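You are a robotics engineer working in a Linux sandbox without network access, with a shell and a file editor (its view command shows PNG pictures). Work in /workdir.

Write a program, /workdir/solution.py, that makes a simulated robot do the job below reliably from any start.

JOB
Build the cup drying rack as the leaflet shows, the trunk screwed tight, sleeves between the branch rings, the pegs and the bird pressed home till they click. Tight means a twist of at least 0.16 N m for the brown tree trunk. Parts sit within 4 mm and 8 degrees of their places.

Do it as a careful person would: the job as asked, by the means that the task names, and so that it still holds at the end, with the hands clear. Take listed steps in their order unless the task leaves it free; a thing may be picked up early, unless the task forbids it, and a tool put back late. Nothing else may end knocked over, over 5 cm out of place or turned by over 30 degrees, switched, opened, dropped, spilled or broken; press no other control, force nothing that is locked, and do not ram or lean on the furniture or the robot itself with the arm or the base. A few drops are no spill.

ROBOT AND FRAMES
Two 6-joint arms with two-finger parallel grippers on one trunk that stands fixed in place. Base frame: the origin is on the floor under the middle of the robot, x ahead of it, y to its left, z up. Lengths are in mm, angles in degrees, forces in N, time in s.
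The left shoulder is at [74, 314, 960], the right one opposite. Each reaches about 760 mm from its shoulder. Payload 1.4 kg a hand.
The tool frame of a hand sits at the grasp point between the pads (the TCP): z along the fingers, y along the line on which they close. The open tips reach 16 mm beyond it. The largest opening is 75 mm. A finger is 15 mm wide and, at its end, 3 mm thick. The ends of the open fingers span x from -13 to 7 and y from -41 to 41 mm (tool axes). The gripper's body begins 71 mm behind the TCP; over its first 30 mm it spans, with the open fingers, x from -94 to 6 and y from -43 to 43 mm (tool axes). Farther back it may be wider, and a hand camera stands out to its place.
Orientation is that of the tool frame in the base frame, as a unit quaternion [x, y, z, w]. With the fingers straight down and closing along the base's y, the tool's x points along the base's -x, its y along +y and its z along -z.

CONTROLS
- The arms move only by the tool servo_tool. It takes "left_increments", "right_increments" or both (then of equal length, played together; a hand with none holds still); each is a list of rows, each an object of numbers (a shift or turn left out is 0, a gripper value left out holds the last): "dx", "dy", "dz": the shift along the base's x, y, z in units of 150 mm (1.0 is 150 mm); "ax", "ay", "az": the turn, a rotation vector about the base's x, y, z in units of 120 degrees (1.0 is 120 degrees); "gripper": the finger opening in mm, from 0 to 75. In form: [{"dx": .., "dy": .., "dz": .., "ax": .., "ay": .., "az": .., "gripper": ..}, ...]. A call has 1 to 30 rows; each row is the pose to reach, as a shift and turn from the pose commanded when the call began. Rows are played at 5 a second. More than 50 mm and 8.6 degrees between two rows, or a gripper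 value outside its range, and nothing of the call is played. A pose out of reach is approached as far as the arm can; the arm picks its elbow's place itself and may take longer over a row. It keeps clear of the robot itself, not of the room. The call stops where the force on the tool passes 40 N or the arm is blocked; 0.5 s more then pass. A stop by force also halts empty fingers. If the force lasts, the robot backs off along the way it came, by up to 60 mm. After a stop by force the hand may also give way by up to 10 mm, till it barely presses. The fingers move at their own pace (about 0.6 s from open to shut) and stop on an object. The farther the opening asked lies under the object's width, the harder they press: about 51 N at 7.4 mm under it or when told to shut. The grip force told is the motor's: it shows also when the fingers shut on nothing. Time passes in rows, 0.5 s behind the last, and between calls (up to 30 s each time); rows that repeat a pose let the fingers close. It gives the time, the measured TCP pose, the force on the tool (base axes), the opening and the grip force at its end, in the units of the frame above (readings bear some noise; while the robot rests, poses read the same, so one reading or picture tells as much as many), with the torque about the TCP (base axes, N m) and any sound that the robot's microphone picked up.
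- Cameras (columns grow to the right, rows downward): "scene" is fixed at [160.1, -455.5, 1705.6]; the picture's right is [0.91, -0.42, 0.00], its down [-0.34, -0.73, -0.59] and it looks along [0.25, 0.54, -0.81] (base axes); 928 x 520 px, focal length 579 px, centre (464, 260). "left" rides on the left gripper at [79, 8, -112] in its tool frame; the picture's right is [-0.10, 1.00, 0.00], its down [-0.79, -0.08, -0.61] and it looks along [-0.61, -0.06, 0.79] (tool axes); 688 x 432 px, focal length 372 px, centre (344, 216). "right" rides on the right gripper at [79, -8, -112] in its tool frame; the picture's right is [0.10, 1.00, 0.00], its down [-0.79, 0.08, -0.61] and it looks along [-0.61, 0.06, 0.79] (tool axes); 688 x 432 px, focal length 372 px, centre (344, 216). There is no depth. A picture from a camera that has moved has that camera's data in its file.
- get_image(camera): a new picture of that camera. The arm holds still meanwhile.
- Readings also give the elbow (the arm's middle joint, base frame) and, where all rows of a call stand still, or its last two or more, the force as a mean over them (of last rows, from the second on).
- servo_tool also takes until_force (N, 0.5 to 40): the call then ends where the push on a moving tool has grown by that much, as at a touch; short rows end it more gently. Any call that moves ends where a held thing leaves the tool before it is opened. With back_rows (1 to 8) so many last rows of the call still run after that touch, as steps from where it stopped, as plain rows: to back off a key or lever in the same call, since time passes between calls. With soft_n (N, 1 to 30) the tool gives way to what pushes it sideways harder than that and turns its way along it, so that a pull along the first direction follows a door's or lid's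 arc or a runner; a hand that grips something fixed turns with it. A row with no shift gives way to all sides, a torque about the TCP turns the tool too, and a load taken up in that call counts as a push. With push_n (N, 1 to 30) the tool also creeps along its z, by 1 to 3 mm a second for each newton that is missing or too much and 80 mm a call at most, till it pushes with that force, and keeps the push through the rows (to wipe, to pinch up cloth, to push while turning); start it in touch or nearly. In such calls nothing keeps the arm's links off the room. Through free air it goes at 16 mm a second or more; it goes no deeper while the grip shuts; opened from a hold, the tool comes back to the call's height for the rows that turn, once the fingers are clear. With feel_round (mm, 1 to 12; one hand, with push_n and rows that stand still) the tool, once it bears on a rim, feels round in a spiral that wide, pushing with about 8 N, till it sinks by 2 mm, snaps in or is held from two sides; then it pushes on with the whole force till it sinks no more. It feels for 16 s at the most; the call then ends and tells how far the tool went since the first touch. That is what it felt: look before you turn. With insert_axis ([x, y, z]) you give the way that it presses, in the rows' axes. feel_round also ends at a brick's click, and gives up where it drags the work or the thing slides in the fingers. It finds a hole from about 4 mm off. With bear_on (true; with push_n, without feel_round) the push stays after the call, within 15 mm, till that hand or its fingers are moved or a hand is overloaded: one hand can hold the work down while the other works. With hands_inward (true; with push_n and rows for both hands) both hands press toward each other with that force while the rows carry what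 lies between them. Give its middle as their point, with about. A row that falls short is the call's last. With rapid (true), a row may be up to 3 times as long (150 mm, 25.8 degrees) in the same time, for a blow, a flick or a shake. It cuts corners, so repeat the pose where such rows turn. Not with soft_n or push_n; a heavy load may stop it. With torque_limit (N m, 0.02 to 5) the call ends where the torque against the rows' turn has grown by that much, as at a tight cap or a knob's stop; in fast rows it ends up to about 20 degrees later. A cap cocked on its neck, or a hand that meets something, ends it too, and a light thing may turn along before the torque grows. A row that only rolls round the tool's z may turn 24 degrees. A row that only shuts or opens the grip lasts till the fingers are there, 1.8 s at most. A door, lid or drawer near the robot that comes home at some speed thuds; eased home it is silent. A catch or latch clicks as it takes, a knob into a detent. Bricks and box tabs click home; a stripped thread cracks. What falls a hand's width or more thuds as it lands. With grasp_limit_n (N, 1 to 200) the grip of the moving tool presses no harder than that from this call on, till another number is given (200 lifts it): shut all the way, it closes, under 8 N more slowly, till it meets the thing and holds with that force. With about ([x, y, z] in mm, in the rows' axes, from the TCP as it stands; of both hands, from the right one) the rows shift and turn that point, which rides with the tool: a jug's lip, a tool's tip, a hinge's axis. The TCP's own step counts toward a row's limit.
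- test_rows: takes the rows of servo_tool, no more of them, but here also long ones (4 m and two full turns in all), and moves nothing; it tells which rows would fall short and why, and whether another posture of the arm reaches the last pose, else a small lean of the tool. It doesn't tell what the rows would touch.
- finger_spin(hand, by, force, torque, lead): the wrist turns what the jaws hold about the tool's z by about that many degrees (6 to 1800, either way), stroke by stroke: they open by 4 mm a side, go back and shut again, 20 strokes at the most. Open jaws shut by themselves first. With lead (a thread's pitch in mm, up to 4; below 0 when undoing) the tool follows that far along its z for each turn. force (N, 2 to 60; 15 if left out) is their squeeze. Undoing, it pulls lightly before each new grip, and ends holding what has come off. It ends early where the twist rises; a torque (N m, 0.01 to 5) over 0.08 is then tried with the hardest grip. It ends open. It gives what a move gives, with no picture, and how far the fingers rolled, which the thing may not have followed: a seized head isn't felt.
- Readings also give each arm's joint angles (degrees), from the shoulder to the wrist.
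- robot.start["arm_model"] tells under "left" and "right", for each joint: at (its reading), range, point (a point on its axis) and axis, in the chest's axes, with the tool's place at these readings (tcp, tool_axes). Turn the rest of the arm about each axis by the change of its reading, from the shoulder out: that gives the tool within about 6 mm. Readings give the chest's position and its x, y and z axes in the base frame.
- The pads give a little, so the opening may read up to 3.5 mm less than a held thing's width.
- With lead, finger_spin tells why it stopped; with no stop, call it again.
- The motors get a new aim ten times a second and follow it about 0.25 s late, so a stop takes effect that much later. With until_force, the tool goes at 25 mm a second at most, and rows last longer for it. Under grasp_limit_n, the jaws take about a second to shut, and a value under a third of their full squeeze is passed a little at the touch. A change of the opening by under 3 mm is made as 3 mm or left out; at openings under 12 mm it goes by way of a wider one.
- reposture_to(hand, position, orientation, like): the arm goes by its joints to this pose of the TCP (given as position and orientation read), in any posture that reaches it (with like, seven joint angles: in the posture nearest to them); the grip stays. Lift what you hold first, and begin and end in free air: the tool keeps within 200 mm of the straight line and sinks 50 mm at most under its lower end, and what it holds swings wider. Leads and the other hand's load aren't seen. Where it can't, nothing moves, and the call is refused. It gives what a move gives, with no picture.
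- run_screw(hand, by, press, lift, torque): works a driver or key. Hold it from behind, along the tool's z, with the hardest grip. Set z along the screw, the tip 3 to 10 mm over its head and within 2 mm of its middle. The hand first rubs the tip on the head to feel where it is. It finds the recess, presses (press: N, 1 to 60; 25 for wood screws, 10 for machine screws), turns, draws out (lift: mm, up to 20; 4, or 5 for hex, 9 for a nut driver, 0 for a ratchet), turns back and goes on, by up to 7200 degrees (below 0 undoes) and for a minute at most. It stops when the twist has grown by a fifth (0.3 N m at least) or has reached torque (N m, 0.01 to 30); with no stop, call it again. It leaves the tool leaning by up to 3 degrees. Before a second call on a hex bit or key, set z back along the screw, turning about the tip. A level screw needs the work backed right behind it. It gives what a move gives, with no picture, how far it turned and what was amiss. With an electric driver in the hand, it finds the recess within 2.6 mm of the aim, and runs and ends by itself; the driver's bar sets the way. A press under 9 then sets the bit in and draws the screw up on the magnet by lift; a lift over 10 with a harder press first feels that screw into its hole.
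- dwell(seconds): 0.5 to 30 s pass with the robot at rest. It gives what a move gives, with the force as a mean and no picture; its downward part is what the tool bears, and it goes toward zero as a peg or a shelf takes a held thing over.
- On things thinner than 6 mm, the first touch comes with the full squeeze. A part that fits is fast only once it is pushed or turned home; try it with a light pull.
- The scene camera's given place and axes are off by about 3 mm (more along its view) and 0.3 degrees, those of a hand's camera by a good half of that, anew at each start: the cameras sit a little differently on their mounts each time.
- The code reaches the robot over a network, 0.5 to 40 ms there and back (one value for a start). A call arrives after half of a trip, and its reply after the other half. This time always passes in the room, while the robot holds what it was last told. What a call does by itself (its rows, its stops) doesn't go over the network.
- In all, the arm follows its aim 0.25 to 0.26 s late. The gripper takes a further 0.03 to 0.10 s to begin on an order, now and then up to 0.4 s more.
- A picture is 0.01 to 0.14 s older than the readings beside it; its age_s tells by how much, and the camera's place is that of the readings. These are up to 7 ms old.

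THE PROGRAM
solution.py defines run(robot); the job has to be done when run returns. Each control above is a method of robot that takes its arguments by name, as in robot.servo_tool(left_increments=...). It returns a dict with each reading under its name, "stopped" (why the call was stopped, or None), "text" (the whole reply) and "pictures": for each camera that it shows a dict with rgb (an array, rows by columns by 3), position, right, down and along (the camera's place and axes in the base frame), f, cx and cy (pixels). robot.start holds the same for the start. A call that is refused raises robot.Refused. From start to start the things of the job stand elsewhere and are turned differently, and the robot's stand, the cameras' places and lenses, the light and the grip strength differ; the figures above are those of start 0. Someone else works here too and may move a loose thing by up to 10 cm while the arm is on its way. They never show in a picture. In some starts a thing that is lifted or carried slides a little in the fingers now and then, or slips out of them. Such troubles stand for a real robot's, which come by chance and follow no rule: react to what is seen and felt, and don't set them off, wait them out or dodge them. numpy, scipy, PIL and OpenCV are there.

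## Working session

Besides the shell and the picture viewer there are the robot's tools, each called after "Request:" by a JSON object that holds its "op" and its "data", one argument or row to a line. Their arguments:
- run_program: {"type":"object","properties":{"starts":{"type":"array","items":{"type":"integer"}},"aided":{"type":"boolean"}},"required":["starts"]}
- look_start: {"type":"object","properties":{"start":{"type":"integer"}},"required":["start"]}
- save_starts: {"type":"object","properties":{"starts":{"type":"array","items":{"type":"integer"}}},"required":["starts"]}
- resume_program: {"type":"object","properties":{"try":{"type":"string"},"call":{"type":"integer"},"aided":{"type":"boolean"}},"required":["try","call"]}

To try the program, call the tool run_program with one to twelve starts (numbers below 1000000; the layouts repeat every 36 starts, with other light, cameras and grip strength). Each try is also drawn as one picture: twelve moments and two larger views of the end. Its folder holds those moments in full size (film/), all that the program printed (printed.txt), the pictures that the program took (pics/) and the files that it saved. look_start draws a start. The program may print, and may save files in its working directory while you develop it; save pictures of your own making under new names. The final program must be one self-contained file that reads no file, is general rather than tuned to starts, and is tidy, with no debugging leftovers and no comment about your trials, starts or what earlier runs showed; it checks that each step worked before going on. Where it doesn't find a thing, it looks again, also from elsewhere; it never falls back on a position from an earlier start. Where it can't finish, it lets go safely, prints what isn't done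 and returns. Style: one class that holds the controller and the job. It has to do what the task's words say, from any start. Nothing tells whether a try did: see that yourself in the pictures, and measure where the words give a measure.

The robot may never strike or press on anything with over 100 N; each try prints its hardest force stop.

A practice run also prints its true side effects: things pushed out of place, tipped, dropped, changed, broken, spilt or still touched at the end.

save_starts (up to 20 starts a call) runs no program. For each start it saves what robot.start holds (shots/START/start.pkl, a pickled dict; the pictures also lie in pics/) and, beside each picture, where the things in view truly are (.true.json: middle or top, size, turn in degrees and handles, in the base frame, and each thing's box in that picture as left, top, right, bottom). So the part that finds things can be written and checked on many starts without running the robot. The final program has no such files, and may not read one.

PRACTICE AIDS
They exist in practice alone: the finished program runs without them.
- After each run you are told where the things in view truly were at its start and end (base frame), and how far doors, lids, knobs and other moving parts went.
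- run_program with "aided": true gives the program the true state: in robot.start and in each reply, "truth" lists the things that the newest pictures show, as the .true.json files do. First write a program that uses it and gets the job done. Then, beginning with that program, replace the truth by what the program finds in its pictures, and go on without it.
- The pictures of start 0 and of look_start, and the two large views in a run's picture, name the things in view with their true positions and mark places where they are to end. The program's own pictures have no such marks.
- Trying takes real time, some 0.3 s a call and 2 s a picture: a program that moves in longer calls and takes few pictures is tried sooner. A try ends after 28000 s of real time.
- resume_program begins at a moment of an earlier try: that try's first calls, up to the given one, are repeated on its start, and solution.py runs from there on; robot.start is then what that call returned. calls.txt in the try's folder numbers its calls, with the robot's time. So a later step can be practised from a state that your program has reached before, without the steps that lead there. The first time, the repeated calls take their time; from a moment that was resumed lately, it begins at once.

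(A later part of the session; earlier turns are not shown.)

```bash
cd /workdir; sed -n 1,520p dev/core.py
```

```text
class RackBuilder:
    """Controller and job. Poses are 4 x 4 matrices; a step that fails raises RuntimeError and is tried anew."""

    def __init__(self, robot):
        self.robot, self.troubles = robot, (RuntimeError, ValueError, robot.Refused)
        self.arms = {hand: SimpleNamespace(offset=np.zeros(6), lag=FRICTION_LAG.copy(), fine=FRICTION_LAG.copy(),
                                           synced=np.ones(6, bool)) for hand in HANDS}
        self.read(robot.start)
        for hand, arm in self.arms.items():
            picture = robot.start["pictures"][hand]
            camera = shift(*picture["position"])
            axes = np.column_stack([picture[axis] for axis in ("right", "down", "along")])
            camera[:3, :3] = Rotation.from_matrix(axes).as_matrix()
            arm.mount = inv(forward(hand, arm.read)) @ camera
            arm.aim = arm.read.copy()
        self.base, self.base_doubt = None, None
        self.trays, self.far = {}, 900.0
        self.loose, self.seated, self.held = [], [], None
        self.active, self.clicked, self.placed, self.firm, self.doubts = "right", False, False, 0, []

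    # ------------------------------------------------------------ moving

    def read(self, reply):
        """Keeps the joint angles and finger openings that a reply tells."""
        self.reply = reply
        for hand, arm in self.arms.items():
            arm.read, arm.width = measured(hand, reply), reply[hand + "_width"]
        news = " ".join([line for line in reply["text"].split("\n") if not line.startswith(("clock", "left_", "right_", "chest", "left joints", "right joints", "stops so far"))]) #dbg
        if news and reply is not self.robot.start: self.note("NEWS", news) #dbg

    def joints(self, hand):
        """The joint angles as they truly are, by the calibration."""
        return self.arms[hand].read + self.arms[hand].offset

    def tool(self, hand):
        return forward(hand, self.joints(hand))

    def holds(self, hand):
        return self.held is not None and self.held.hand == hand

    def send(self, hand, aims, grip=None, pressing=False):
        """Plays aims for the joints as rows; a stop is a fault unless the hand is meant to press."""
        arm, fingers = self.arms[hand], {} if grip is None else {"gripper": float(grip)}
        aims = np.vstack([arm.aim, np.clip(aims, JOINT_LOW + 0.3, JOINT_HIGH - 0.3)])
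        aims = np.vstack([stepped(hand, first, last, 42, 7.5) for first, last in zip(aims, aims[1:])])
        for k in range(0, len(aims), 30):
            start, poses = forward(hand, arm.aim), forward(hand, aims[k:k + 30])
            steps = np.hstack([(poses[:, :3, 3] - start[:3, 3]) / 150, to_vector(poses @ inv(start))[:, 3:] / 120])
            rows = [dict(zip(("dx", "dy", "dz", "ax", "ay", "az"), map(float, step)), **fingers) for step in steps]
            self.read(self.robot.servo_tool(**{hand + "_increments": rows}))
            arm.aim = inverse(hand, poses[-1])
            for sound in re.findall(r"\b(snap|click|pop)\b", self.reply["text"]):
                self.clicked = sound != "pop"
            if self.reply["stopped"] or "out of reach" in self.reply["text"]:
                self.note("STOP lead", (arm.aim - arm.read).round(1), self.reply[hand + "_ft_force"]) #dbg
                arm.aim = arm.read + np.clip(arm.aim - arm.read, -arm.lag, arm.lag) * (not self.reply["stopped"])
                arm.synced[:] = False
                if pressing:
                    return
                raise RuntimeError(f"the {hand} arm stopped short ({self.reply['stopped'] or 'out of reach'})")

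    def follow(self, hand, path, pace=25.0, grip=None, wait=0, free=True):
        """Leads the joints along a path; each aim runs ahead of its joint by the lag that friction causes.

        pace is the longest step in mm, and wait the number of rows given to the fingers first. From a move through
        free air the lags are learnt.
        """
        arm = self.arms[hand]
        path = np.vstack([arm.read, np.atleast_2d(path) - arm.offset])
        if joint_room(path[1:]).min() < -5:
            raise RuntimeError(f"a pose is out of the {hand} arm's reach")
        aims, way, anchor, before = [arm.aim] * wait, np.zeros(6), arm.read, arm.read
        slack = np.clip(arm.aim - arm.read, -arm.lag, arm.lag) * 0.6
        for first, last in zip(path, path[1:]):
            moving = np.abs(last - anchor) > 0.06
            way, anchor = np.where(moving, np.sign(last - anchor), way), np.where(moving, last, anchor)
            slack = np.where(way != 0, way * arm.lag, slack)
            aims += list(stepped(hand, first, last, pace, min(6.5, pace / 3)) + slack)
        self.send(hand, aims + aims[-1:] * 2, grip)
        if free:
            moved = (np.abs(arm.read - before) > 0.4) & (way != 0)
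            error = arm.read + way * arm.lag - arm.aim
            arm.lag -= 0.12 * np.clip(error * way, -1, 1) * (moved & arm.synced)
            arm.aim = arm.aim + error * moved * np.where(arm.synced, 0.25, 1.0)
            arm.synced |= moved

    def glide(self, hand, pose, pace=10.0, **options):
        """Moves the tool in a straight line."""
        now = self.tool(hand)
        count = 1 + int(norm(pose[:3, 3] - now[:3, 3]) / 20)
        self.follow(hand, inverse(hand, between(now, pose, np.arange(1, count + 1) / count)), pace, **options)

    def settle(self, hand, pose):
        """Glides to a pose, and makes up for what friction leaves of the way."""
        self.glide(hand, pose, 5)
        for _ in range(2):
            if norm(pose[:3, 3] - self.tool(hand)[:3, 3]) > 1.8:
                self.send(hand, [self.arms[hand].aim + 0.8 * (inverse(hand, pose) - self.joints(hand))] * 3)

    def rise(self, hand, height, **options):
        """Moves the tool straight up, as far as the arm reaches."""
        heights = np.linspace(0, height, 8)
        room = joint_room(inverse(hand, shift(z=heights) @ self.tool(hand)))
        self.glide(hand, shift(z=heights[max(0, np.argmax(np.append(room, 0) < 2) - 1)]) @ self.tool(hand), **options)

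    def fingers(self, hand, width):
        """Opens or shuts the fingers with the arm at rest."""
        self.send(hand, [self.arms[hand].aim] * 4, width)

    def press(self, hand, force, point, drag=0.0):
        """Pushes down with a point of the tool, and may drag it towards the camera's side."""
        arm, push = self.arms[hand], apply(turn(2, yaw_of(self.tool(hand))), (drag, 0, -force))
        aim = arm.read + yield_under(hand, self.joints(hand), point, push) + 1.5 * SHOULDER_ONLY
        self.send(hand, [*stepped(hand, arm.aim, aim, 14, 2.5, least=3), aim, aim], pressing=True)

    def ease(self, hand):
        """Takes the load off the arm."""
        arm = self.arms[hand]
        for _ in range(2):
            if np.any(np.abs(arm.aim - arm.read) > 0.6 * arm.lag):
                self.send(hand, stepped(hand, arm.aim, arm.read, 20, 3, least=3))

    # ------------------------------------------------------------ keeping clear

    def obstacles(self, but=None, rack=True):
        """Points on the trays' rims, the loose parts and, with rack, the seated ones; one part may be left out."""
        parts = [(part, part.pose) for part in self.loose]
        parts += [(part, self.base @ part.seat) for part in self.seated if rack]
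        points = [apply(pose, part.kind.shape.points) for part, pose in parts if part is not but]
        points += [apply(tray, tray_rim(hand)) for hand, tray in self.trays.items()]
        return np.vstack([np.empty((0, 3)), *points])

    def clearance(self, hand, poses, width, points):
        """Distance of the hand, at each of many poses, from points, the table, the robot's stand and the leaflet."""
        corners = apply(poses, np.vstack([box((-94, 8), (-43, 43), (-66, -101)), CAMERA_AT[hand]]))
        x, y, z = np.moveaxis(corners, -1, 0)
        stand = np.minimum(np.hypot(np.maximum(x - STAND_FRONT, 0), np.maximum(z - STAND_TOP, 0)),
                           np.hypot(x - ARM_FOOT[hand][0], y - ARM_FOOT[hand][1]) - 70)
        gaps = np.minimum(np.minimum(stand, self.far + 0.4 * (z - TABLE) - x), z - BASE_TOP)
        gaps = np.minimum(gaps[:, :-1].min(1), gaps[:, -1] - 22)
        for k, (pose, roll) in enumerate(zip(poses, inverse(hand, poses)[:, 5])):
            seen = apply(inv(pose), points)
            seen = seen[(np.abs(seen - (-12, 0, -130)) < (155, 125, 185)).all(1)]
            gaps[k] = min(gaps[k], hand_distance(hand, width, seen, roll).min(initial=40))
        return gaps

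    def margin(self, hand, poses, width, points, lifts=(0.0,), up=0.0):
        """How safe each of many poses is, in mm of clearance; nearness to a joint's limit counts likewise."""
        flat = poses.reshape(-1, 4, 4)
        margins = np.minimum(*(joint_room(inverse(hand, shift(z=z) @ flat)) for z in (0.0, up))) / 2.5
        for z in lifts:
            live = margins > 0
            if live.any():
                margins[live] = np.minimum(margins[live], self.clearance(hand, shift(z=z) @ flat[live], width, points))
        return margins.reshape(poses.shape[:-2])

    def travel(self, hand, pose, grip=None):
        """Goes to a pose by the way that keeps best clear of everything; the other arm makes room first."""
        if self.active != hand:
            self.park(OTHER[hand])
            self.active = hand
        width = min(self.arms[hand].width, grip or 75)
        self.follow(hand, self.route(hand, pose, width), 30.0, grip if width == grip else None)
        if grip and grip > width + 1:
            self.fingers(hand, grip)

    def park(self, hand):
        """Takes a hand up and out to its own side."""
        side = 1 if hand == "left" else -1
        pose = shift(300, side * 440, 1000) @ hand_down(side * 25, 5)
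        if norm(self.tool(hand)[:3, 3] - pose[:3, 3]) > 20:
            self.follow(hand, self.route(hand, pose, self.arms[hand].width), 30.0)

    def gaps_along(self, hand, poses, width, points):
        """How far the hand and its load stay from everything, the other arm included, at each of many poses."""
        load = np.array([[0.0, 0.0, 16.0]])
        if self.holds(hand):
            load = np.vstack([load, apply(self.held.grasp, self.held.kind.shape.points[::6])])
        carried = apply(poses, load)
        gaps = cKDTree(np.vstack([points, [0, 0, 0]])).query(carried, distance_upper_bound=40)[0]
        other = np.linspace(ARM_FOOT[OTHER[hand]][:2], self.tool(OTHER[hand])[:2, 3], 8)
        return np.min([np.minimum(gaps, carried[..., 2] - BASE_TOP).min(1),
                       norm(poses[:, None, :2, 3] - other, axis=-1).min(1) / 2 - 85,
                       self.clearance(hand, poses, (width, self.arms[hand].width), points)], axis=0)

    def route(self, hand, pose, width):
        """Joint angles to pass on the way to a pose: straight there, up and over, or else by a random detour."""
        ends = np.array([self.joints(hand), inverse(hand, pose)])
        ways, points, dice = [ends], self.obstacles()[::3], np.random.default_rng(0)
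        for height, pull in zip((30, 60, 60, 110, 110, 170, 170, 230, 230), (0, 0, 60, 0, 70, 0, 90, 70, 150)):
            vias = np.array([raised(hand, joints, height, pull) for joints in ends])
            ways += [np.vstack([ends[0], via, ends[1]]) for via in (vias, vias[0], vias[1])]
        plain = len(ways)
        for _ in range(150):
            lifted = [raised(hand, joints, dice.uniform(25, 70), 0) for joints in ends]
            middle = ends[0] + dice.uniform(0.2, 1) * (ends[1] - ends[0])
            middle += dice.normal((0, -8, -8, 0, 0, 0), (16, 12, 12, 20, 12, 12))
            vias = [via for via in (lifted[0], middle, lifted[1]) if joint_room(via) > 5]
            ways.append(np.vstack([ends[0], *vias, ends[1]]))
        at_ends = self.gaps_along(hand, forward(hand, ends), width, points)
        least, best, lack, gap = np.inf, None, np.inf, 0.0
        for count, way in enumerate(ways):
            if count >= plain and (lack < 0 or lack < 6 and count > 70):
                break
            joints = np.vstack([stepped(hand, first, last, 16, 5) for first, last in zip(way, way[1:])])
            if len(joints) >= least or joint_room(way[1:-1]).min(initial=9) < 5:
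                continue
            gaps, steps = self.gaps_along(hand, forward(hand, joints), width, points), np.arange(len(joints))
            wanted = np.minimum(14, np.minimum(at_ends[0] + 1.5 * steps, at_ends[1] + 1.5 * steps[::-1]) - 1)
            cost = len(joints) + (np.maximum(32 - gaps, 0) ** 3).sum() / 150 + 10 * (np.maximum(9 - gaps, 0) ** 2).sum()
            if cost < least:
                least, best, lack, gap = cost, way[1:], (wanted - gaps).max(), gaps[wanted > gaps].min(initial=40)
        if count > plain: self.note("route", len(best), "lack %.0f gap %.0f" % (lack, gap), at_ends.round(), "tried", count) #dbg
        if gap < 1.5 and lack > 2:
            raise RuntimeError(f"there is no clear way for the {hand} arm")
        return best

    # ------------------------------------------------------------ seeing

    def look(self, hand):
        """Takes a picture with a hand's camera, and marks what the hand itself hides."""
        arm, tool = self.arms[hand], self.tool(hand)
        view = make_view(self.robot.get_image(camera=hand)["pictures"][hand], tool @ arm.mount)
        view.hand, view.read, view.tool = hand, arm.read, tool
        view.hidden = paint(view, hand_solids(arm.width), tool, 5)
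        self.keep(view) #dbg
        return view

    def look_at(self, hand, target, height, aside=0.0):
        """Takes a picture of a place from about that height, from a direction that lies aside of the arm's own."""
        yaw, tilt, z, back = np.meshgrid(bearing(target - ARM_FOOT[hand]) + aside * np.linspace(1, 0, 4),
                                         np.arange(-15, 36, 5.0), height + np.array([0, 30, 60]), (0, 40, -40, -90))
        behind = apply(hand_down(0, tilt), self.arms[hand].mount[:3, 3])
        reach = (z + behind[..., 2] - target[2]) * np.tan(np.radians(tilt + 27)) + behind[..., 0] + back
        poses = shift(target[0], target[1], z) @ turn(2, yaw) @ shift(-reach) @ hand_down(0, tilt)
        wish = np.abs(tilt) / 10 + np.abs(yaw - yaw.flat[0]) / 12 + (z - height) / 25 + np.abs(back) / 15
        margins = self.margin(hand, poses, 75, self.obstacles()[::3])
        gaps = self.clearance(hand, poses.reshape(-1, 4, 4), 75, self.obstacles()[::9]).reshape(yaw.shape)
        best = np.argmax(5 * np.minimum(margins, 3) + 0.5 * np.minimum(gaps, 25) - wish)
        self.travel(hand, poses.reshape(-1, 4, 4)[best], grip=None if self.holds(hand) else 75)
        view = self.look(hand)
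        if self.holds(hand):
            view.hidden |= paint(view, self.held.kind.shape.solids, view.tool @ self.held.grasp, 6)
        return view

    def cover(self, view, parts, grow=4):
        """What the hand and some seated parts hide."""
        hidden = view.hidden.copy()
< truncated lines 251-285 >
...0.93 and best.count > 55 else None

    def find_base(self, hand):
        """Looks for the base, from one side after another, and notes where it stands."""
        middle = np.array([430.0, 20.0, BASE_TOP])
        target = middle if self.base is None else self.base[:3, 3]
        for aside in (0, 0, 35, -35, 20, -20):
            view = self.look_at(hand, target, 985 if self.base is None or self.seated else 940, aside)
            rough, found = self.search_base(view)
            if found:
                self.set_base(found.pose)
                return view, found
            target = middle if rough is None else rough[:3, 3]
        raise RuntimeError("the base was not found")

    def set_base(self, pose):
        """Notes that the base stands level at a pose, which later pictures are free to correct."""
        self.base, self.base_doubt = shift(*pose[:2, 3], BASE_TOP) @ turn(2, yaw_of(pose)), None

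    def see_rack(self, view, load=0, play=1.0, stack=False, pressed=False):
        """Refines the base's pose from its marks and, if asked, from what stands on the stud.

        play is how far it may have slid. An arm that presses on it bends, and is not quite where it is read.
        """
        camera = inv(self.base) @ view.pose
        doubt = spread(2.5, 0.7, camera)
        if self.base_doubt is not None:
            doubt = summed(self.base_doubt, spread(0.3, 0.08, camera))
        doubt = summed(doubt, spread((play, play, 0), (0, 0, 0.5 * play)))
        if pressed:
            foot = inv(self.base) @ view.tool @ self.held.grasp
            doubt = summed(doubt, spread((2, 2, 3), (0.4, 0.4, 0.8), foot), spread(0.5, 0.3, camera))
        found = fit(view, BASE, self.base, doubt, self.cover(view, self.seated) | load, 3000 if pressed else 1500)
        sure = found.share > 0.7 and found.count > 30 or found.share > 0.88 and found.count > 17
        text = "base %.2f/%d" % (found.share, found.count); before = self.base; items = [(BASE, found.pose)] #dbg
        if sure:
            self.base, doubt = found.pose, found.doubt
        pile = [part for part in self.seated if norm(part.seat[:2, 3] - STUD) < 5] if stack else []
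        for part in pile:
            others = [other for other in pile if other.seat[2, 3] > part.seat[2, 3] + 5]
            found = fit(view, posed(part.kind.shape, part.seat), self.base, summed(doubt, spread(0.15, 0.1, part.seat)),
                        self.cover(view, others, 2) | load)
            text += " %s %.2f/%d" % (part.kind.name[:3], found.share, found.count); items.append((part.kind.shape, found.pose @ part.seat)) #dbg
            if found.share > 0.6 and found.count > 25:
                self.base, doubt, sure = found.pose, found.doubt, True
        self.base_doubt = doubt
        self.text = text + " by %s" % to_vector(inv(before) @ self.base).round(1); self.items = items #dbg
        return sure

    def calibrate(self):
        """Finds each arm's joint offsets and its camera's place from several pictures of the base."""
        sights, cameras = [], np.zeros((2, 3))
        for hand in HANDS:
            view, found = self.find_base(hand)
            for viewpoint in (None, (50, 0, 70, 150), (-40, 0, 90, 130), (0, 20, 60, 160), (0, -10, 60, 100)):
                if viewpoint:
                    view = self.look_round(hand, *viewpoint)
                    found = fit(view, BASE, self.base, spread(6, 1.6, inv(self.base) @ view.pose), draws=3000)
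                    self.note("calib %.2f %d" % (found.share, found.count)) if found.share < .9 else 0 #dbg
                if found.share > 0.8 and found.count > 60:
                    sights.append((hand, view.read, inv(view.pose) @ found.pose))
                    cameras = self.solve_offsets(sights)
        for hand, camera in zip(HANDS, cameras):
            self.arms[hand].mount = shift(*camera) @ self.arms[hand].mount

    def look_round(self, hand, aside, tilt, back, height):
        """Takes a picture of the base from a pose relative to it, drawn in as far as the arm's reach asks."""
        out = self.base[:3, 3] - ARM_FOOT[hand]
        pose = shift(*self.base[:3, 3]) @ turn(2, aside + bearing(out)) @ shift(-back, 0, height) @ hand_down(0, tilt)
        poses = shift(*np.outer(-out[:2] / norm(out[:2]), np.arange(0, 160, 10))) @ pose
        self.travel(hand, poses[np.argmax(np.minimum(joint_room(inverse(hand, poses)), 4))])
        return self.look(hand)

    def solve_offsets(self, sights):
        """Joint offsets and the base's pose that explain all sights of it; gives the shifts of the cameras."""
        def misfit(values):
            base, own = shift(*values[:3]) @ turn(2, values[3]), dict(zip(HANDS, values[4:].reshape(2, 9)))
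            errors = [own[hand] / (0.7, 0.8, 1.0, 2.0, 1.5, 2.0, 1.2, 1.2, 1.2) for hand in HANDS]
            errors.append([values[2] - BASE_TOP])
            for hand, joints, seen in sights:
                camera = forward(hand, joints + own[hand][:6]) @ shift(*own[hand][6:]) @ self.arms[hand].mount
                errors.append(to_vector(seen @ inv(base) @ camera) / (1, 1, 1, 0.2, 0.2, 0.2))
            return np.concatenate(errors)

        start = np.concatenate([self.base[:3, 3], [yaw_of(self.base)], np.zeros(18)])
        result = least_squares(misfit, start, loss="soft_l1", f_scale=1.5)
        self.set_base(shift(*result.x[:3]) @ turn(2, result.x[3]))
        for hand, own in zip(HANDS, result.x[4:].reshape(2, 9)):
            self.arms[hand].offset = own[:6]
        if len(sights) > 8: self.note("offsets", result.x[4:].round(1), "rms", result.fun[19:].reshape(-1, 6).std(0).round(1)) #dbg
        return result.x[4:].reshape(2, 9)[:, 6:]

    def survey(self, hand):
        """Finds a hand's tray and the parts in it."""
        side, (colour, half) = 1 if hand == "left" else -1, TRAYS[hand]
        xs, ys = np.arange(150, 780, 3.0), side * 300 + np.arange(-340, 340, 3.0)
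        target, chart = np.array([self.base[0, 3], self.base[1, 3] + side * 290, TRAY_FLOOR]), 0
        kinds = list({id(step[0]): step[0] for step in LEAFLET if step[0].hand == hand}.values())
        for part in self.loose:
            part.worth *= part.kind.hand != hand
        for k, (aside, across) in enumerate(((0, 0), (0, 70), (0, -70), (30, 0), (-30, 0), (20, 90), (-20, -90))):
            view = self.look_at(hand, target + side * across * Y, 965, aside)
            chart = chart + top_down(view, likeness(view.rgb, colour) - 0.04, TRAY_RIM - 1, xs, ys)
            self.trays[hand] = best_rectangle(np.clip(chart, -0.08, 1), xs, ys, half, np.arange(-16, 16.1, 1))[1]
            target = self.trays[hand][:3, 3] + TRAY_FLOOR * Z
            self.note("tray", to_vector(self.trays[hand])[[0, 1, 5]]) #dbg
            for sort in kinds:
                self.spot(view, sort, self.trays[hand], half + (-10 if sort.planted else 110))
            self.show(view, [(p.kind.standing, p.pose) for p in self.loose]) #dbg
            if k >= 2 and not any(map(self.missing, kinds)) and all(part.worth for part in self.loose):
                break

    def missing(self, sort):
        """How many parts of a sort are still to be found."""
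        return sum(step[0] is sort for step in LEAFLET) - sum(part.kind is sort for part in self.loose + self.seated)

    def spot(self, view, sort, frame, half):
        """Adds the parts of a sort that a picture shows standing in a rectangle to the loose ones, or betters them."""
        others = np.array([(0, 0)] + [part.pose[:2, 3] for part in self.loose if part.kind is not sort and part.worth])

        def wanted(places):
            free = norm(places[:, None, :2] - others, axis=-1).min(1) > (35 if sort.planted else 0)
            return free & (np.abs(apply(inv(frame), places)[:, :2]) < half).all(1)

        step = {5: 5, 90: 10, 180: 5, 360: 45}[sort.period]
        yaws = np.arange(0, sort.period, step)
        if sort is HOOP:
            yaws = yaw_of(self.trays[sort.hand]) + 90 + step * np.arange(-1, 2)
        fits = []
        for pose in proposals(view, sort.standing, shift(z=TRAY_FLOOR) @ turn(2, yaws), wanted, 12):
            middle, rise = apply(pose, sort.shape.points.mean(0)), self.floor_under(pose[:3, 3]) - TRAY_FLOOR
            pose = shift(*on_level(view, project(view, middle), middle[2] + rise) - middle) @ pose
            fits.append(fit(view, sort.standing, pose, spread((4, 4, 1), (0.7, 0.7, step / 2))))
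        taken = self.cover(view, self.seated, 0)
        for found in sorted(fits, key=lambda found: -found.share ** 3 * found.count):
            whole = len(outline(view, sort.standing, found.pose, None, 10000)[0])
            body, worth = paint(view, sort.standing.solids, found.pose), found.share ** 3 * found.count / max(whole, 1)
            if found.share < 0.8 or found.count < max(25, 0.55 * whole) or (body & taken).sum() > 0.4 * body.sum():
                continue
            taken |= body
            self.register(SimpleNamespace(kind=sort, pose=upright(found.pose), worth=worth))

    def register(self, new):
        """Counts a part as loose, in the stead of those that were seen less well at its place or are too many."""
        rivals = [part for part in self.loose if norm((part.pose - new.pose)[:2, 3]) < 21]
        if not rivals and not self.missing(new.kind):
            rivals = sorted((part for part in self.loose if part.kind is new.kind), key=lambda part: part.worth)[:1]
        room = self.missing(new.kind) or any(part.kind is new.kind for part in rivals)
        if room and all(part.worth < new.worth for part in rivals):
            self.forget(*rivals)
            self.loose.append(new)

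    def forget(self, *parts):
        """Strikes parts off the loose ones."""
        self.loose = [part for part in self.loose if not any(part is gone for gone in parts)]

    def search(self, sort, near):
        """Looks for a part round a place, then all over the table."""
        side = 1 if sort.hand == "left" else -1
        tray, base = self.trays[sort.hand][:3, 3], self.base[:3, 3]
        places = (near, near + 60 * Y, near - 60 * Y, tray + side * 60 * Y, (tray + base) / 2, base)
        for place, aside in zip(places, (0, 30, -30, 0, 0, 0)):
            view = self.look_at(sort.hand, np.append(place[:2], TRAY_FLOOR), 940, aside)
            self.spot(view, sort, shift(self.far / 2 + 100), (self.far / 2 - 70, 640))
            self.show(view, [(p.kind.standing, p.pose) for p in self.loose]) #dbg
            if not self.missing(sort):
                return

    # ------------------------------------------------------------ the base

    def work_place(self, turning=False):
        """Where the base has room between the trays, and how it must stand for both arms to reach all of it.

        The table goes at least as far as the trays do. So the base keeps off the table's edge by keeping level with
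        them: as well as the arms' reach allows, and in any case while it is turned.
        """
        middle = min(tray[0, 3] for tray in self.trays.values())
        x, y = (grid.ravel() for grid in np.meshgrid(middle + np.arange(-80, 100, 5.0), np.arange(-200, 260, 2.0)))
        spots = shift(x, y, BASE_TOP)
        gaps = np.min([norm(np.maximum(np.abs((inv(self.trays[hand]) @ spots)[:, :2, 3]) - TRAYS[hand][1], 0), axis=1)
                       for hand in HANDS], axis=0) - 160
        farthest = np.min([foot[0] + np.sqrt(np.maximum(WORK_REACH[hand] ** 2 - (y - foot[1]) ** 2, 0))
                           for hand, foot in ARM_FOOT.items()], axis=0)
        wish = np.maximum(np.minimum(390, 385 + 0.5 * y), np.clip(farthest, (middle - 25) * turning, middle - 15))
        spot = spots[np.argmax(np.minimum(gaps, 20) - 0.01 * np.abs(y - 30) - 0.4 * np.abs(x - wish))]
        self.note("gap", gaps.max()) #dbg
        bearings = [bearing(spot[:3, 3] - ARM_FOOT[hand]) for hand in HANDS]
        return spot @ turn(2, np.mean(bearings) + 45)

    def bring_base(self, near=12.0, aligned=7.0):
        """Slides the base to the work place, unless it stands that near to it and is that well aligned."""
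        goal, left = self.work_place(), []
        while len(left) < 3 or left[-1] < left[-3] - 10:
            away, angle = goal[:3, 3] - self.base[:3, 3], wrap(yaw_of(goal) - yaw_of(self.base))
            self.note("base off", away, angle) #dbg
            if norm(away) < near and abs(angle) < aligned:
                return
            left.append(norm(away) + abs(angle))
            if abs(angle) > 15:
                away = self.work_place(turning=True)[:3, 3] - self.base[:3, 3]
            shifts = np.linspace(0, 1, 2 + int(norm(away) / 15)) if norm(away) > 5 else np.zeros(1)
            turns = np.linspace(0, angle, 2 + int(abs(angle) / 8))[1:] if abs(angle) > 3 else np.zeros(0)
            way = shift(*np.outer(away, shifts)) @ self.base
            if not self.haul(np.concatenate([way, way[-1] @ turn(2, turns)])):
                return
            self.find_base(self.active)

    def haul(self, way):
        """Spreads the fingers in the well and slides the base along as much of a way as one grip allows, if any."""
        yaw, tilt = (grid.ravel() for grid in np.meshgrid(np.arange(0, 360, 12.0), (5.0, 15.0, 25.0, 35.0)))
        holds = shift(*WELL, -5) @ hand_down(yaw, tilt) @ shift(z=-10)
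        points, plans = self.obstacles(rack=False)[::3], []
        for hand in (hand for hand in HANDS if not self.holds(hand)):
            margins = np.full((len(way), len(holds)), -1.0)
            margins[0] = self.margin(hand, way[0] @ holds, 32, self.obstacles(), lifts=(0, 40), up=50)
            for k in range(1, len(way)):
                live = margins[k - 1] > 4
                ahead = self.margin(hand, way[k] @ holds[live], 32, points, up=40)
                margins[k, live] = np.minimum(margins[k - 1, live], ahead)
            steps = (margins > 4).sum(0)
            least = margins[steps - 1, np.arange(len(holds))]
            worth = steps + np.minimum(least, 12) / 6 - tilt / 30 + (hand == self.active)
            plans.append((worth.max(), hand, holds[worth.argmax()], steps[worth.argmax()]))
        _, hand, hold, steps = max(plans, key=lambda plan: plan[0])
        self.note("haul", hand, steps, "of", len(way), "tilt %.0f" % (180 - lean_of(hold))) #dbg
        if steps < 2:
            return False
        self.travel(hand, shift(z=45) @ self.base @ hold, grip=12)
        if not self.see_rack(self.look(hand), play=3) or norm(self.base[:2, 3] - way[0][:2, 3]) > 12:
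            return True
        path = []
        for before, pose in zip(way, way[1:steps]):
            move = np.append(pose[:3, 3] - before[:3, 3], 85 * np.radians(to_vector(inv(before) @ pose)[5]))
            move, joints = move / norm(move), inverse(hand, pose @ hold)
            path.append(joints + yield_under(hand, joints, inv(hold)[:3, 3], 3.5 * move[:3] - 2 * Z, 0.33 * move[3]))
        self.glide(hand, shift(z=15) @ self.base @ hold)
```

```bash
cd /workdir; sed -n 249,288p dev/core.py; echo ......; sed -n 520,840p dev/core.py
```

```text
        """What the hand and some seated parts hide."""
        hidden = view.hidden.copy()
        for part in parts:
            hidden |= paint(view, part.kind.standing.solids, self.base @ part.seat, grow)
        return hidden

    def in_front(self, view, pose):
        """The seated parts that are nearer to the camera than a pose."""
        reach = norm((pose - view.pose)[:2, 3]) - 12
        return [part for part in self.seated if norm((self.base @ part.seat - view.pose)[:2, 3]) < reach]

    def floor_under(self, place):
        """The height of what a part stands on."""
        if np.all(np.abs(apply(inv(self.base), place)[:2]) < BASE_HALF):
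            return BASE_TOP
        in_tray = any(np.all(np.abs(apply(inv(tray), place)[:2]) < TRAYS[hand][1]) for hand, tray in self.trays.items())
        return TRAY_FLOOR if in_tray else TABLE

    def search_base(self, view):
        """The base anywhere in a picture: its rough place, and its fit if that is sound."""
        xs, ys = np.arange(120, 760, 6.0), np.arange(-330, 380, 6.0)
        chart = top_down(view, 1.5 * likeness(view.rgb, "lawn") - 0.5, BASE_TOP, xs, ys)
        covered, rough = best_rectangle(chart, xs, ys, BASE_HALF - 3, np.arange(0, 180, 6))
        if covered < 0.1:
            return None, None
        rough, fits = shift(z=BASE_TOP) @ rough, []
        poses = [rough @ shift(along) @ turn(2, flip) for flip in (0, 180) for along in (0, -14, 14)]
        for pose in poses + ([] if self.base is None else [self.base]):
            hidden = view.hidden.copy()
            for part in self.seated:
                hidden |= paint(view, part.kind.standing.solids, pose @ part.seat, 8)
            found = fit(view, BASE_EDGE, pose, spread((10, 10, 16), 4), hidden, draws=4000)
            found = fit(view, BASE, found.pose, summed(2 * found.doubt, spread(3, 1.2)), hidden, draws=3000)
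            fits.append(fit(view, BASE, found.pose, spread(2, 1), hidden))
        best = max(fits, key=lambda found: found.share)
        self.note("search base %.2f %d" % (best.share, best.count), to_vector(best.pose)); self.show(view, [(BASE, best.pose)]) #dbg
        return rough, best if best.share > 0.8 and best.count > 120 or best.share > 0.93 and best.count > 55 else None

    def find_base(self, hand):
        """Looks for the base, from one side after another, and notes where it stands."""
......
        self.glide(hand, shift(z=15) @ self.base @ hold)
        self.glide(hand, self.base @ hold, 5)
        try:
            self.fingers(hand, 50)
            if self.arms[hand].width < 40:
                self.follow(hand, path, 14, free=False)
                self.ease(hand)
                self.set_base(self.tool(hand) @ inv(hold))
                self.note("hauled, off by", to_vector(inv(way[steps - 1]) @ self.tool(hand) @ inv(hold)).round(1)) #dbg
        finally:
            self.fingers(hand, 12)
        self.rise(hand, 45)
        return True

    # ------------------------------------------------------------ taking a part

    def rate(self, sort, frame, grasps, widths, points, lifts):
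        """The margins of grasps of a part that stands in a frame, and how much they are worth."""
        margins = self.margin(sort.hand, frame @ grasps, widths, points, lifts, max(lifts))
        joints = inverse(sort.hand, frame @ grasps)
        strain = np.abs(joints[..., 4:]).sum(-1) + 6 * np.maximum(54 - joints[..., 2], 0)
        worth = 2 * np.minimum(margins, 1.5) + np.minimum(margins, 4) + 0.15 * np.minimum(margins, 10)
        return np.array([margins, worth - 0.006 * strain])

    def rate_stand(self, sort, frame, grasps, but=None):
        """Rates grasps of a loose part, for taking it up or standing it down."""
        return self.rate(sort, frame, grasps, (sort.thick - 8, sort.thick + sort.gap), self.obstacles(but), (0, 20, 45))

    def rate_seat(self, step, grasps):
        """Rates grasps of a part over its place, for the way in and for letting go."""
        sort, place, entry, seat = step
        low = max(seat, entry - 30)
        frame, points = self.base @ shift(*place, low), self.obstacles()
        rating = self.rate(sort, frame, grasps, (sort.thick + 2, sort.thick + 9), points, (0, 15, entry + 25 - low))
        if sort.slant:
            leaning = shift(z=entry - low) @ slanted(grasps, sort.slant) @ grasps
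            rating = np.minimum(rating, self.rate(sort, frame, leaning, sort.thick, points, (0, 15)))
        return rating

    def plan_grasp(self, part, step):
        """The hand's pose on a part, in the part's frame, that suits both where it stands and where it goes."""
        sort = part.kind
        here, there = np.full((2, 2) + sort.fits.shape[1:], -50.0)
        grasps, fits = sort.grasps[0], sort.fits[0]
        here[:, fits] = self.rate_stand(sort, part.pose, grasps[fits], part)
        there[:, fits] = self.rate_seat(step, grasps[fits])
        there = best_spin(sort, there)
        blind = sort.blind[0]
        if sort is TRUNK:
            there[0] = np.where(blind > 0, np.minimum(there[0], 2 - blind / 8), there[0])
        there[1] += sort.merit[0] - (blind > 0) * (1.2 + blind / 30)
        best = np.unravel_index((here[1] + there[1]).argmax(), fits.shape)
        return SimpleNamespace(part=part, grasp=grasps[best], worth=here[1][best] + there[1][best],
                               margin=min(here[0][best], there[0][best]), there=there)

    def better_place(self, part):
        """A place in the open from which a part is easy to take."""
        sort, foot = part.kind, ARM_FOOT[part.kind.hand]
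        if sort is TRUNK:
            return self.base @ shift(*CLEARING)
        x, y = (grid.ravel() for grid in np.meshgrid(np.arange(-110, 111, 10.0), np.arange(-80, 81, 10.0)))
        spots = apply(self.trays[sort.hand], np.column_stack([x, y, np.full(len(x), TRAY_FLOOR)]))
        free = cKDTree(self.obstacles(part)[:, :2]).query(spots[:, :2])[0]
        return shift(*spots[np.argmax(np.minimum(free, 60) - 0.1 * np.abs(norm((spots - foot)[:, :2], axis=1) - 400))])

    def plan_detour(self, plan):
        """How to take a part and stand it elsewhere, so that it can be taken anew as its place needs."""
        part, sort, rest = plan.part, plan.part.kind, self.better_place(plan.part)
        here = np.full((2,) + sort.fits.shape, -50.0)
        here[:, sort.fits] = self.rate_stand(sort, part.pose, sort.grasps[sort.fits], part)
        midway, detours = self.rate_stand(sort, rest, sort.grasps, part), []
        for spin in range(0, sort.period, 15):
            turned = np.roll(midway, -spin // 5, axis=-1)
            down = best_spin(sort, turned)
            first, second = (here[1] + down[1] + sort.merit).argmax(), (turned[1, 0] + plan.there[1]).argmax()
            stages = ((here, first), (down, first), (turned, second), (plan.there, second))
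            margins, worths = np.transpose([rating.reshape(2, -1)[:, k] for rating, k in stages])
            detours.append(SimpleNamespace(grasp=sort.grasps.reshape(-1, 4, 4)[first], rest=rest @ turn(2, spin),
                                           worth=worths.sum() + sort.merit.flat[first], margin=margins.min()))
        return max(detours, key=lambda detour: detour.worth)

    def fetch(self, step):
        """Takes a part for a step. One that can't be held as its place needs is first stood somewhere better."""
        sort = step[0]
        if not any(part.kind is sort for part in self.loose):
            self.search(sort, self.trays[sort.hand][:3, 3])
        parts = [part for part in self.loose if part.kind is sort]
        in_the_way = [part for part in parts if self.floor_under(part.pose[:3, 3]) == BASE_TOP]
        if not parts:
            raise RuntimeError(f"no {sort.name} was found")
        plan = max((self.plan_grasp(part, step) for part in in_the_way or parts), key=lambda plan: plan.worth)
        self.note("plan", sort.name, plan.part.pose[:3, 3].round(), "worth %.1f margin %.1f" % (plan.worth, plan.margin)) #dbg
        for _ in range(2):
            if plan.margin >= 2 or sort.planted or in_the_way and self.seated:
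                break
            detour = self.plan_detour(plan)
            self.note("detour margin %.1f" % detour.margin, to_vector(detour.rest)[[0, 1, 5]].round()) #dbg
            if detour.margin < plan.margin + 0.8:
                break
            self.take(plan.part, detour.grasp)
            plan = self.plan_grasp(self.set_down(detour.rest), step)
            self.note("plan worth %.1f margin %.1f" % (plan.worth, plan.margin)) #dbg
        self.take(plan.part, plan.grasp)

    def take(self, part, grasp):
        """Picks up a part and measures how it lies in the fingers."""
        sort = part.kind
        hand, arm = sort.hand, self.arms[sort.hand]
        self.note("take", sort.name, part.pose[:3, 3].round(), "tilt %.0f z %.0f" % (180 - lean_of(grasp), grasp[2, 3]), inverse(hand, part.pose @ grasp).round()) #dbg
        self.travel(hand, shift(z=40) @ part.pose @ grasp, grip=sort.thick + sort.gap)
        view = self.look(hand)
        found = see_standing(view, sort, part.pose)
        self.note("  seen %.2f/%d" % (found.share, found.count), to_vector(inv(part.pose) @ found.pose).round(1)); self.show(view, [(sort.standing, found.pose)]) #dbg
        if found.share < 0.6 or found.count < 30:
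            self.forget(part)
            self.rise(hand, 60)
            self.survey(hand)
            if self.missing(sort):
                self.search(sort, part.pose[:3, 3])
            raise RuntimeError(f"the {sort.name} was not where it had been")
        part.pose = found.pose
        self.glide(hand, shift(z=12) @ part.pose @ grasp)
        self.settle(hand, part.pose @ grasp)
        tool = self.tool(hand)
        self.fingers(hand, 0)
        self.note("  grip %.1f" % arm.width, "off", to_vector(inv(part.pose @ grasp) @ tool).round(1), "moved", to_vector(inv(tool) @ self.tool(hand))[:3].round(1)) #dbg
        if not sort.thick - 2.7 < arm.width < sort.thick + 2.5:
            self.fingers(hand, sort.thick + sort.gap)
            self.rise(hand, 45)
            raise RuntimeError(f"the fingers missed the {sort.name}")
        self.forget(part)
        lie = inv(tool) @ part.pose
        lie[1, 3] -= apply(lie, grasp[2, 3] * Z)[1]  # the fingers have centred it
        doubt = summed(found.doubt, spread((0.5, 1.5, 0.5), (1.2, 0.5, 1.5), inv(lie)))
        self.held = SimpleNamespace(kind=sort, hand=hand, origin=part.pose, grasp=lie, prior=lie, doubt=doubt,
                                    bias=np.zeros(3), share=1.0, tried=False)
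        self.rise(hand, 18, pace=5)
        self.rise(hand, 22 + self.height_to_clear(part.pose))
        self.see_held(self.look(hand))
        self.note("  lifted", self.text2); self.show(self.view, self.items2) #dbg

    def height_to_clear(self, pose):
        """How far a part that is on the trunk must rise to come off it."""
        place = (inv(self.base) @ pose)[:3, 3]
        return max(0.0, TRUNK_TOP - place[2]) if self.seated and norm(place[:2] - STUD) < 9 else 0.0

    def set_down(self, rest):
        """Stands the held part on a level place and lets go of it."""
        held, sort, hand = self.held, self.held.kind, self.held.hand
        grasps = turn(2, np.arange(0, 360, sort.period)) @ inv(held.grasp)
        pose = rest @ grasps[self.rate_stand(sort, rest, grasps)[1].argmax()]
        self.travel(hand, shift(z=25) @ pose)
        self.glide(hand, shift(z=8) @ pose)
        self.glide(hand, shift(z=-4) @ pose, 3, free=False)
        self.ease(hand)
        part = SimpleNamespace(kind=sort, pose=upright(self.tool(hand) @ held.grasp), worth=0.5)
        self.note("  set down", part.pose[:3, 3].round(1), rest[:3, 3].round(1)) #dbg
        part.pose[2, 3] = rest[2, 3]
        self.fingers(hand, sort.thick + sort.gap)
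        self.held = None
        self.loose.append(part)
        if sort is not TRUNK:
            self.rise(hand, 35)
        return part

    def see_held(self, view):
        """Measures anew how the part lies in the fingers; it may have slid between the pads. Gives what it hides."""
        held, shape = self.held, self.held.kind.shape
        if self.arms[held.hand].width < held.kind.thick - 4.5:
            raise RuntimeError(f"the {held.kind.name} slipped out")
        pads, pose = inv(held.prior), view.tool @ held.prior
        hidden = self.cover(view, self.in_front(view, pose))
        sunk = shape.points[apply(inv(self.base) @ pose, shape.points)[:, 2] < -1]
        if len(sunk):
            hidden |= paint(view, [sunk], pose, 2)
        last = fit(view, shape, view.tool @ shift(*-held.bias) @ held.grasp, 0.3 * held.doubt, hidden)
        found = fit(view, shape, pose, held.doubt, hidden)
        found = first = last if last.score > found.score + 0.02 else found
        self.text2 = "held %.2f/%d" % (found.share, found.count) #dbg
        play = summed(spread((1.2, 0.5, 1.2), (0.5, 1.5, 1), pads), spread(0, (0, 0, 1.5)))
        if first.share < max(0.7, held.share - 0.11):
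            doubt = summed(spread((4, 0.7, 4), (0.7, 5, 1), pads), spread(0, (0, 0, 3)))
            slides = [shift(z=z) for z in (0, -7, 7, -14, 14)]
            slides += [pads @ turn(1, angle) @ held.prior for angle in (-12, 12, -24, 24)]
            if held.kind.period in (90, 360):
                slides += [turn(2, spin) for spin in (-8, 8, -16, 16, -24, 24)]
            for slide in slides:
                slid = fit(view, shape, fit(view, shape, pose @ slide, doubt, hidden, draws=2500).pose, play, hidden)
                gain = min(0.22, max(0.1, (1 - first.share) / 2))
                if slid.share > max(first.share + gain, found.share, 0.5) and slid.count > first.count:
                    found = slid
                if found.share > 0.92:
                    break
            self.text2 += " w%.2f" % found.share #dbg
            held.share = found.share
        held.share = max(held.share * (held.share < 1), found.share)
        if found is not first:
            held.prior, held.doubt, held.bias = inv(view.tool) @ found.pose, play, np.zeros(3)
            self.text2 += " SLID" #dbg
        self.text2 += " by %s" % to_vector(inv(view.tool @ held.grasp) @ found.pose).round(1); self.items2 = [(shape, found.pose)]; self.view = view #dbg
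        if found.share > 0.4:
            held.grasp = shift(*held.bias) @ inv(view.tool) @ found.pose
        return paint(view, shape.solids, view.tool @ held.grasp, 3)

    def set_depth(self, above):
        """Moves the held part's estimate along the camera's ray, as it seemed that far above what it rests on."""
        held = self.held
        ray = held.grasp[:3, 3] - self.arms[held.hand].mount[:3, 3]
        fall = -(inv(self.base) @ self.tool(held.hand))[2, :3] @ ray
        change = ray * np.clip(above, -4, 4) / fall
        held.grasp, held.bias = shift(*change) @ held.grasp, held.bias + change

    # ------------------------------------------------------------ putting it in

    def watch(self, entry, play=1.0, pressed=False):
        """Sees the held part and the rack in one picture; gives the part's pose on the base, and if that is sure."""
        view = self.look(self.held.hand)
        load, stack = self.see_held(view), entry == TRUNK_TOP
        sure = self.see_rack(view, load, play, stack, pressed) or self.see_rack(view, load, 6, stack, pressed)
        pose = inv(self.base) @ view.tool @ self.held.grasp; self.note("    at", pose[:3, 3].round(1), "lean %.1f" % lean_of(pose), self.text2, self.text); self.show(view, self.items + self.items2) #dbg
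        return inv(self.base) @ view.tool @ self.held.grasp, sure

    def landing(self, goal):
        """Where the held part would come down if only the shoulder moved.

        Gives the miss in x, y and yaw, the steps of the wrist that mend it, and the shoulder's step.
        """
        hand, grasp = self.held.hand, self.held.grasp
        pose, slopes = self.tool(hand) @ grasp, jacobian(hand, self.joints(hand), grasp[:3, 3])
        way = np.append(goal[:3, 3] - pose[:3, 3], to_vector(goal @ inv(pose))[5])
        steps = np.linalg.solve(slopes[[0, 1, 2, 5]][:, [1, 3, 4, 5]], way)
        miss = np.append(way[:2] - slopes[:2, 1] * way[2] / slopes[2, 1], way[3])
        return miss, np.append(np.zeros(3), steps[1:]), steps[0]

    def nudge(self, hand, steps, use):
        """Turns some wrist joints a little. A joint sticks and has play, so it backs off and comes in from one side."""
        arm = self.arms[hand]
        target = arm.read + steps
        arm.rest = np.where(use, target + 0.3 * arm.fine, arm.rest)
        back, final = np.where(use, target - arm.lag - 1.0, arm.rest), np.where(use, target + arm.fine, arm.rest)
        self.send(hand, [*stepped(hand, arm.aim, back, 40, 7), back, final, final])
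        arm.fine += 0.3 * np.clip(target - arm.read, -1, 1) * use
        self.trace.append((np.where(use, arm.read - target, np.nan)[3:]).round(1).tolist()) #dbg

    def line_up(self, goal, tolerance):
        """Nudges the wrist till the part would come down on the goal; gives how far it moved the part."""
        hand, moved = self.held.hand, None
        twist = {5: 6.0, 180: 0.7}.get(self.held.kind.period, 2.0)
        self.trace = [] #dbg
        for count in range(16):
            miss, steps, _ = self.landing(goal)
            moved = norm(miss[:2]) if moved is None else moved
            if norm(miss[:2]) < tolerance + 0.03 * count and abs(miss[2]) < twist or count == 15:
                self.note("      lined up in", count, miss.round(1), "from %.1f" % moved, self.trace) #dbg
                break
            slopes = jacobian(hand, self.joints(hand), self.held.grasp[:3, 3])
            effect = np.abs(steps) * np.hypot(norm(slopes[:2], axis=0) / tolerance, slopes[5] / twist)
            self.nudge(hand, steps, effect >= min(0.6, effect.max()))
        return moved

    def approach(self, step):
        """Brings the held part near its place; gives the pose on the base at which it is to enter."""
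        sort, place, entry, _ = step
        hand, spins = sort.hand, turn(2, np.arange(0, 360, sort.period))
        worth = self.rate_seat(step, spins @ inv(self.held.grasp))[1]
        goal = shift(*place, entry) @ spins[worth.argmax()]
        tool = self.base @ goal @ inv(self.held.grasp)
        self.note("  enter margin %.1f" % self.rate_seat(step, spins @ inv(self.held.grasp))[0][worth.argmax()], inverse(hand, tool).round()) #dbg
        self.set_base(self.base)
        # From a little behind, the camera sees more of the base.
        firsts = shift(*apply(turn(2, yaw_of(tool)), np.outer((40, 20, 0), X)).T) @ shift(z=28) @ tool
        load = apply(firsts @ self.held.grasp, sort.shape.points[::4])
        gaps = cKDTree(self.obstacles()).query(load)[0].min(1)
        gaps = np.minimum(gaps - 5, self.margin(hand, firsts, sort.thick, self.obstacles()))
        self.travel(hand, firsts[np.argmax(np.append(gaps[:-1], 9) > 8) if entry < TRUNK_TOP else -1])
        if not self.watch(entry, 3)[1]:
            self.held.tried = False
            raise RuntimeError("the base was not where it had been")
        return goal

    def land(self, goal, aside):
        """Lines the held part up over a pose on the base, or aside of it, and lowers it with the shoulder alone."""
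        hand, arm, slant, entry = self.held.hand, self.arms[self.held.hand], self.held.kind.slant, goal[2, 3]
        grasp = inv(self.held.grasp)
        offset = apply(turn(2, yaw_of(grasp)), (aside[0] - 0.2 * slant, aside[1], 0))
        goal = goal @ shift(*offset) @ slanted(grasp, slant)
        hover, near = 12.0 if entry == TRUNK_TOP else 8.0, False
        for _ in range(5):
            if not near:
                for height, pace in ((hover + 7, 10), (hover, 4)):
                    self.glide(hand, self.base @ shift(z=height) @ goal @ inv(self.held.grasp), pace)
                arm.rest = arm.read + 0.25 * np.clip(arm.aim - arm.read, -arm.lag, arm.lag)
                self.trace = [] #dbg
                self.nudge(hand, self.landing(self.base @ goal)[1], np.arange(6) > 2)
            pose, sure = self.watch(entry, 1.5)
            if not sure:
                raise RuntimeError("the base was lost from sight")
            above = pose[2, 3] - entry
            near = above > 3.5 and lean_of(inv(goal) @ pose) < 4 and norm((pose - goal)[:2, 3]) < 12
            hover += np.clip(7 - above, 0, 8) * (above <= 3.5)
            if near and self.line_up(self.base @ goal, 0.55) < 3:
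                break
        if not near:
            raise RuntimeError(f"the {self.held.kind.name} could not be lined up")
        drop = self.landing(self.base @ goal)[2] + arm.read[1] - arm.rest[1]
        dips = [0, 1.0, *np.linspace(1.2, 2.5 + drop, 6), 2.5 + drop]
        self.send(hand, arm.rest + np.outer(dips, SHOULDER_ONLY))
        self.note("      dropped", (inv(self.base) @ self.tool(hand) @ self.held.grasp)[:3, 3].round(1)) #dbg

    def sweep(self, start):
        """Drags a part that has landed that far from its place lightly across it; gives whether it caught."""
        hand, foot = self.held.hand, self.held.grasp[:3, 3]
        first = apply(self.tool(hand), foot)
        for drag in np.arange(1.0, 2.9, 0.3):
            self.press(hand, 1, foot, -np.sign(start) * drag)
            moved = norm((apply(self.tool(hand), foot) - first)[:2])
            self.trace.append(round(float(moved), 1)) #dbg
            if moved > abs(start) + 9:
                return False
        return True
```

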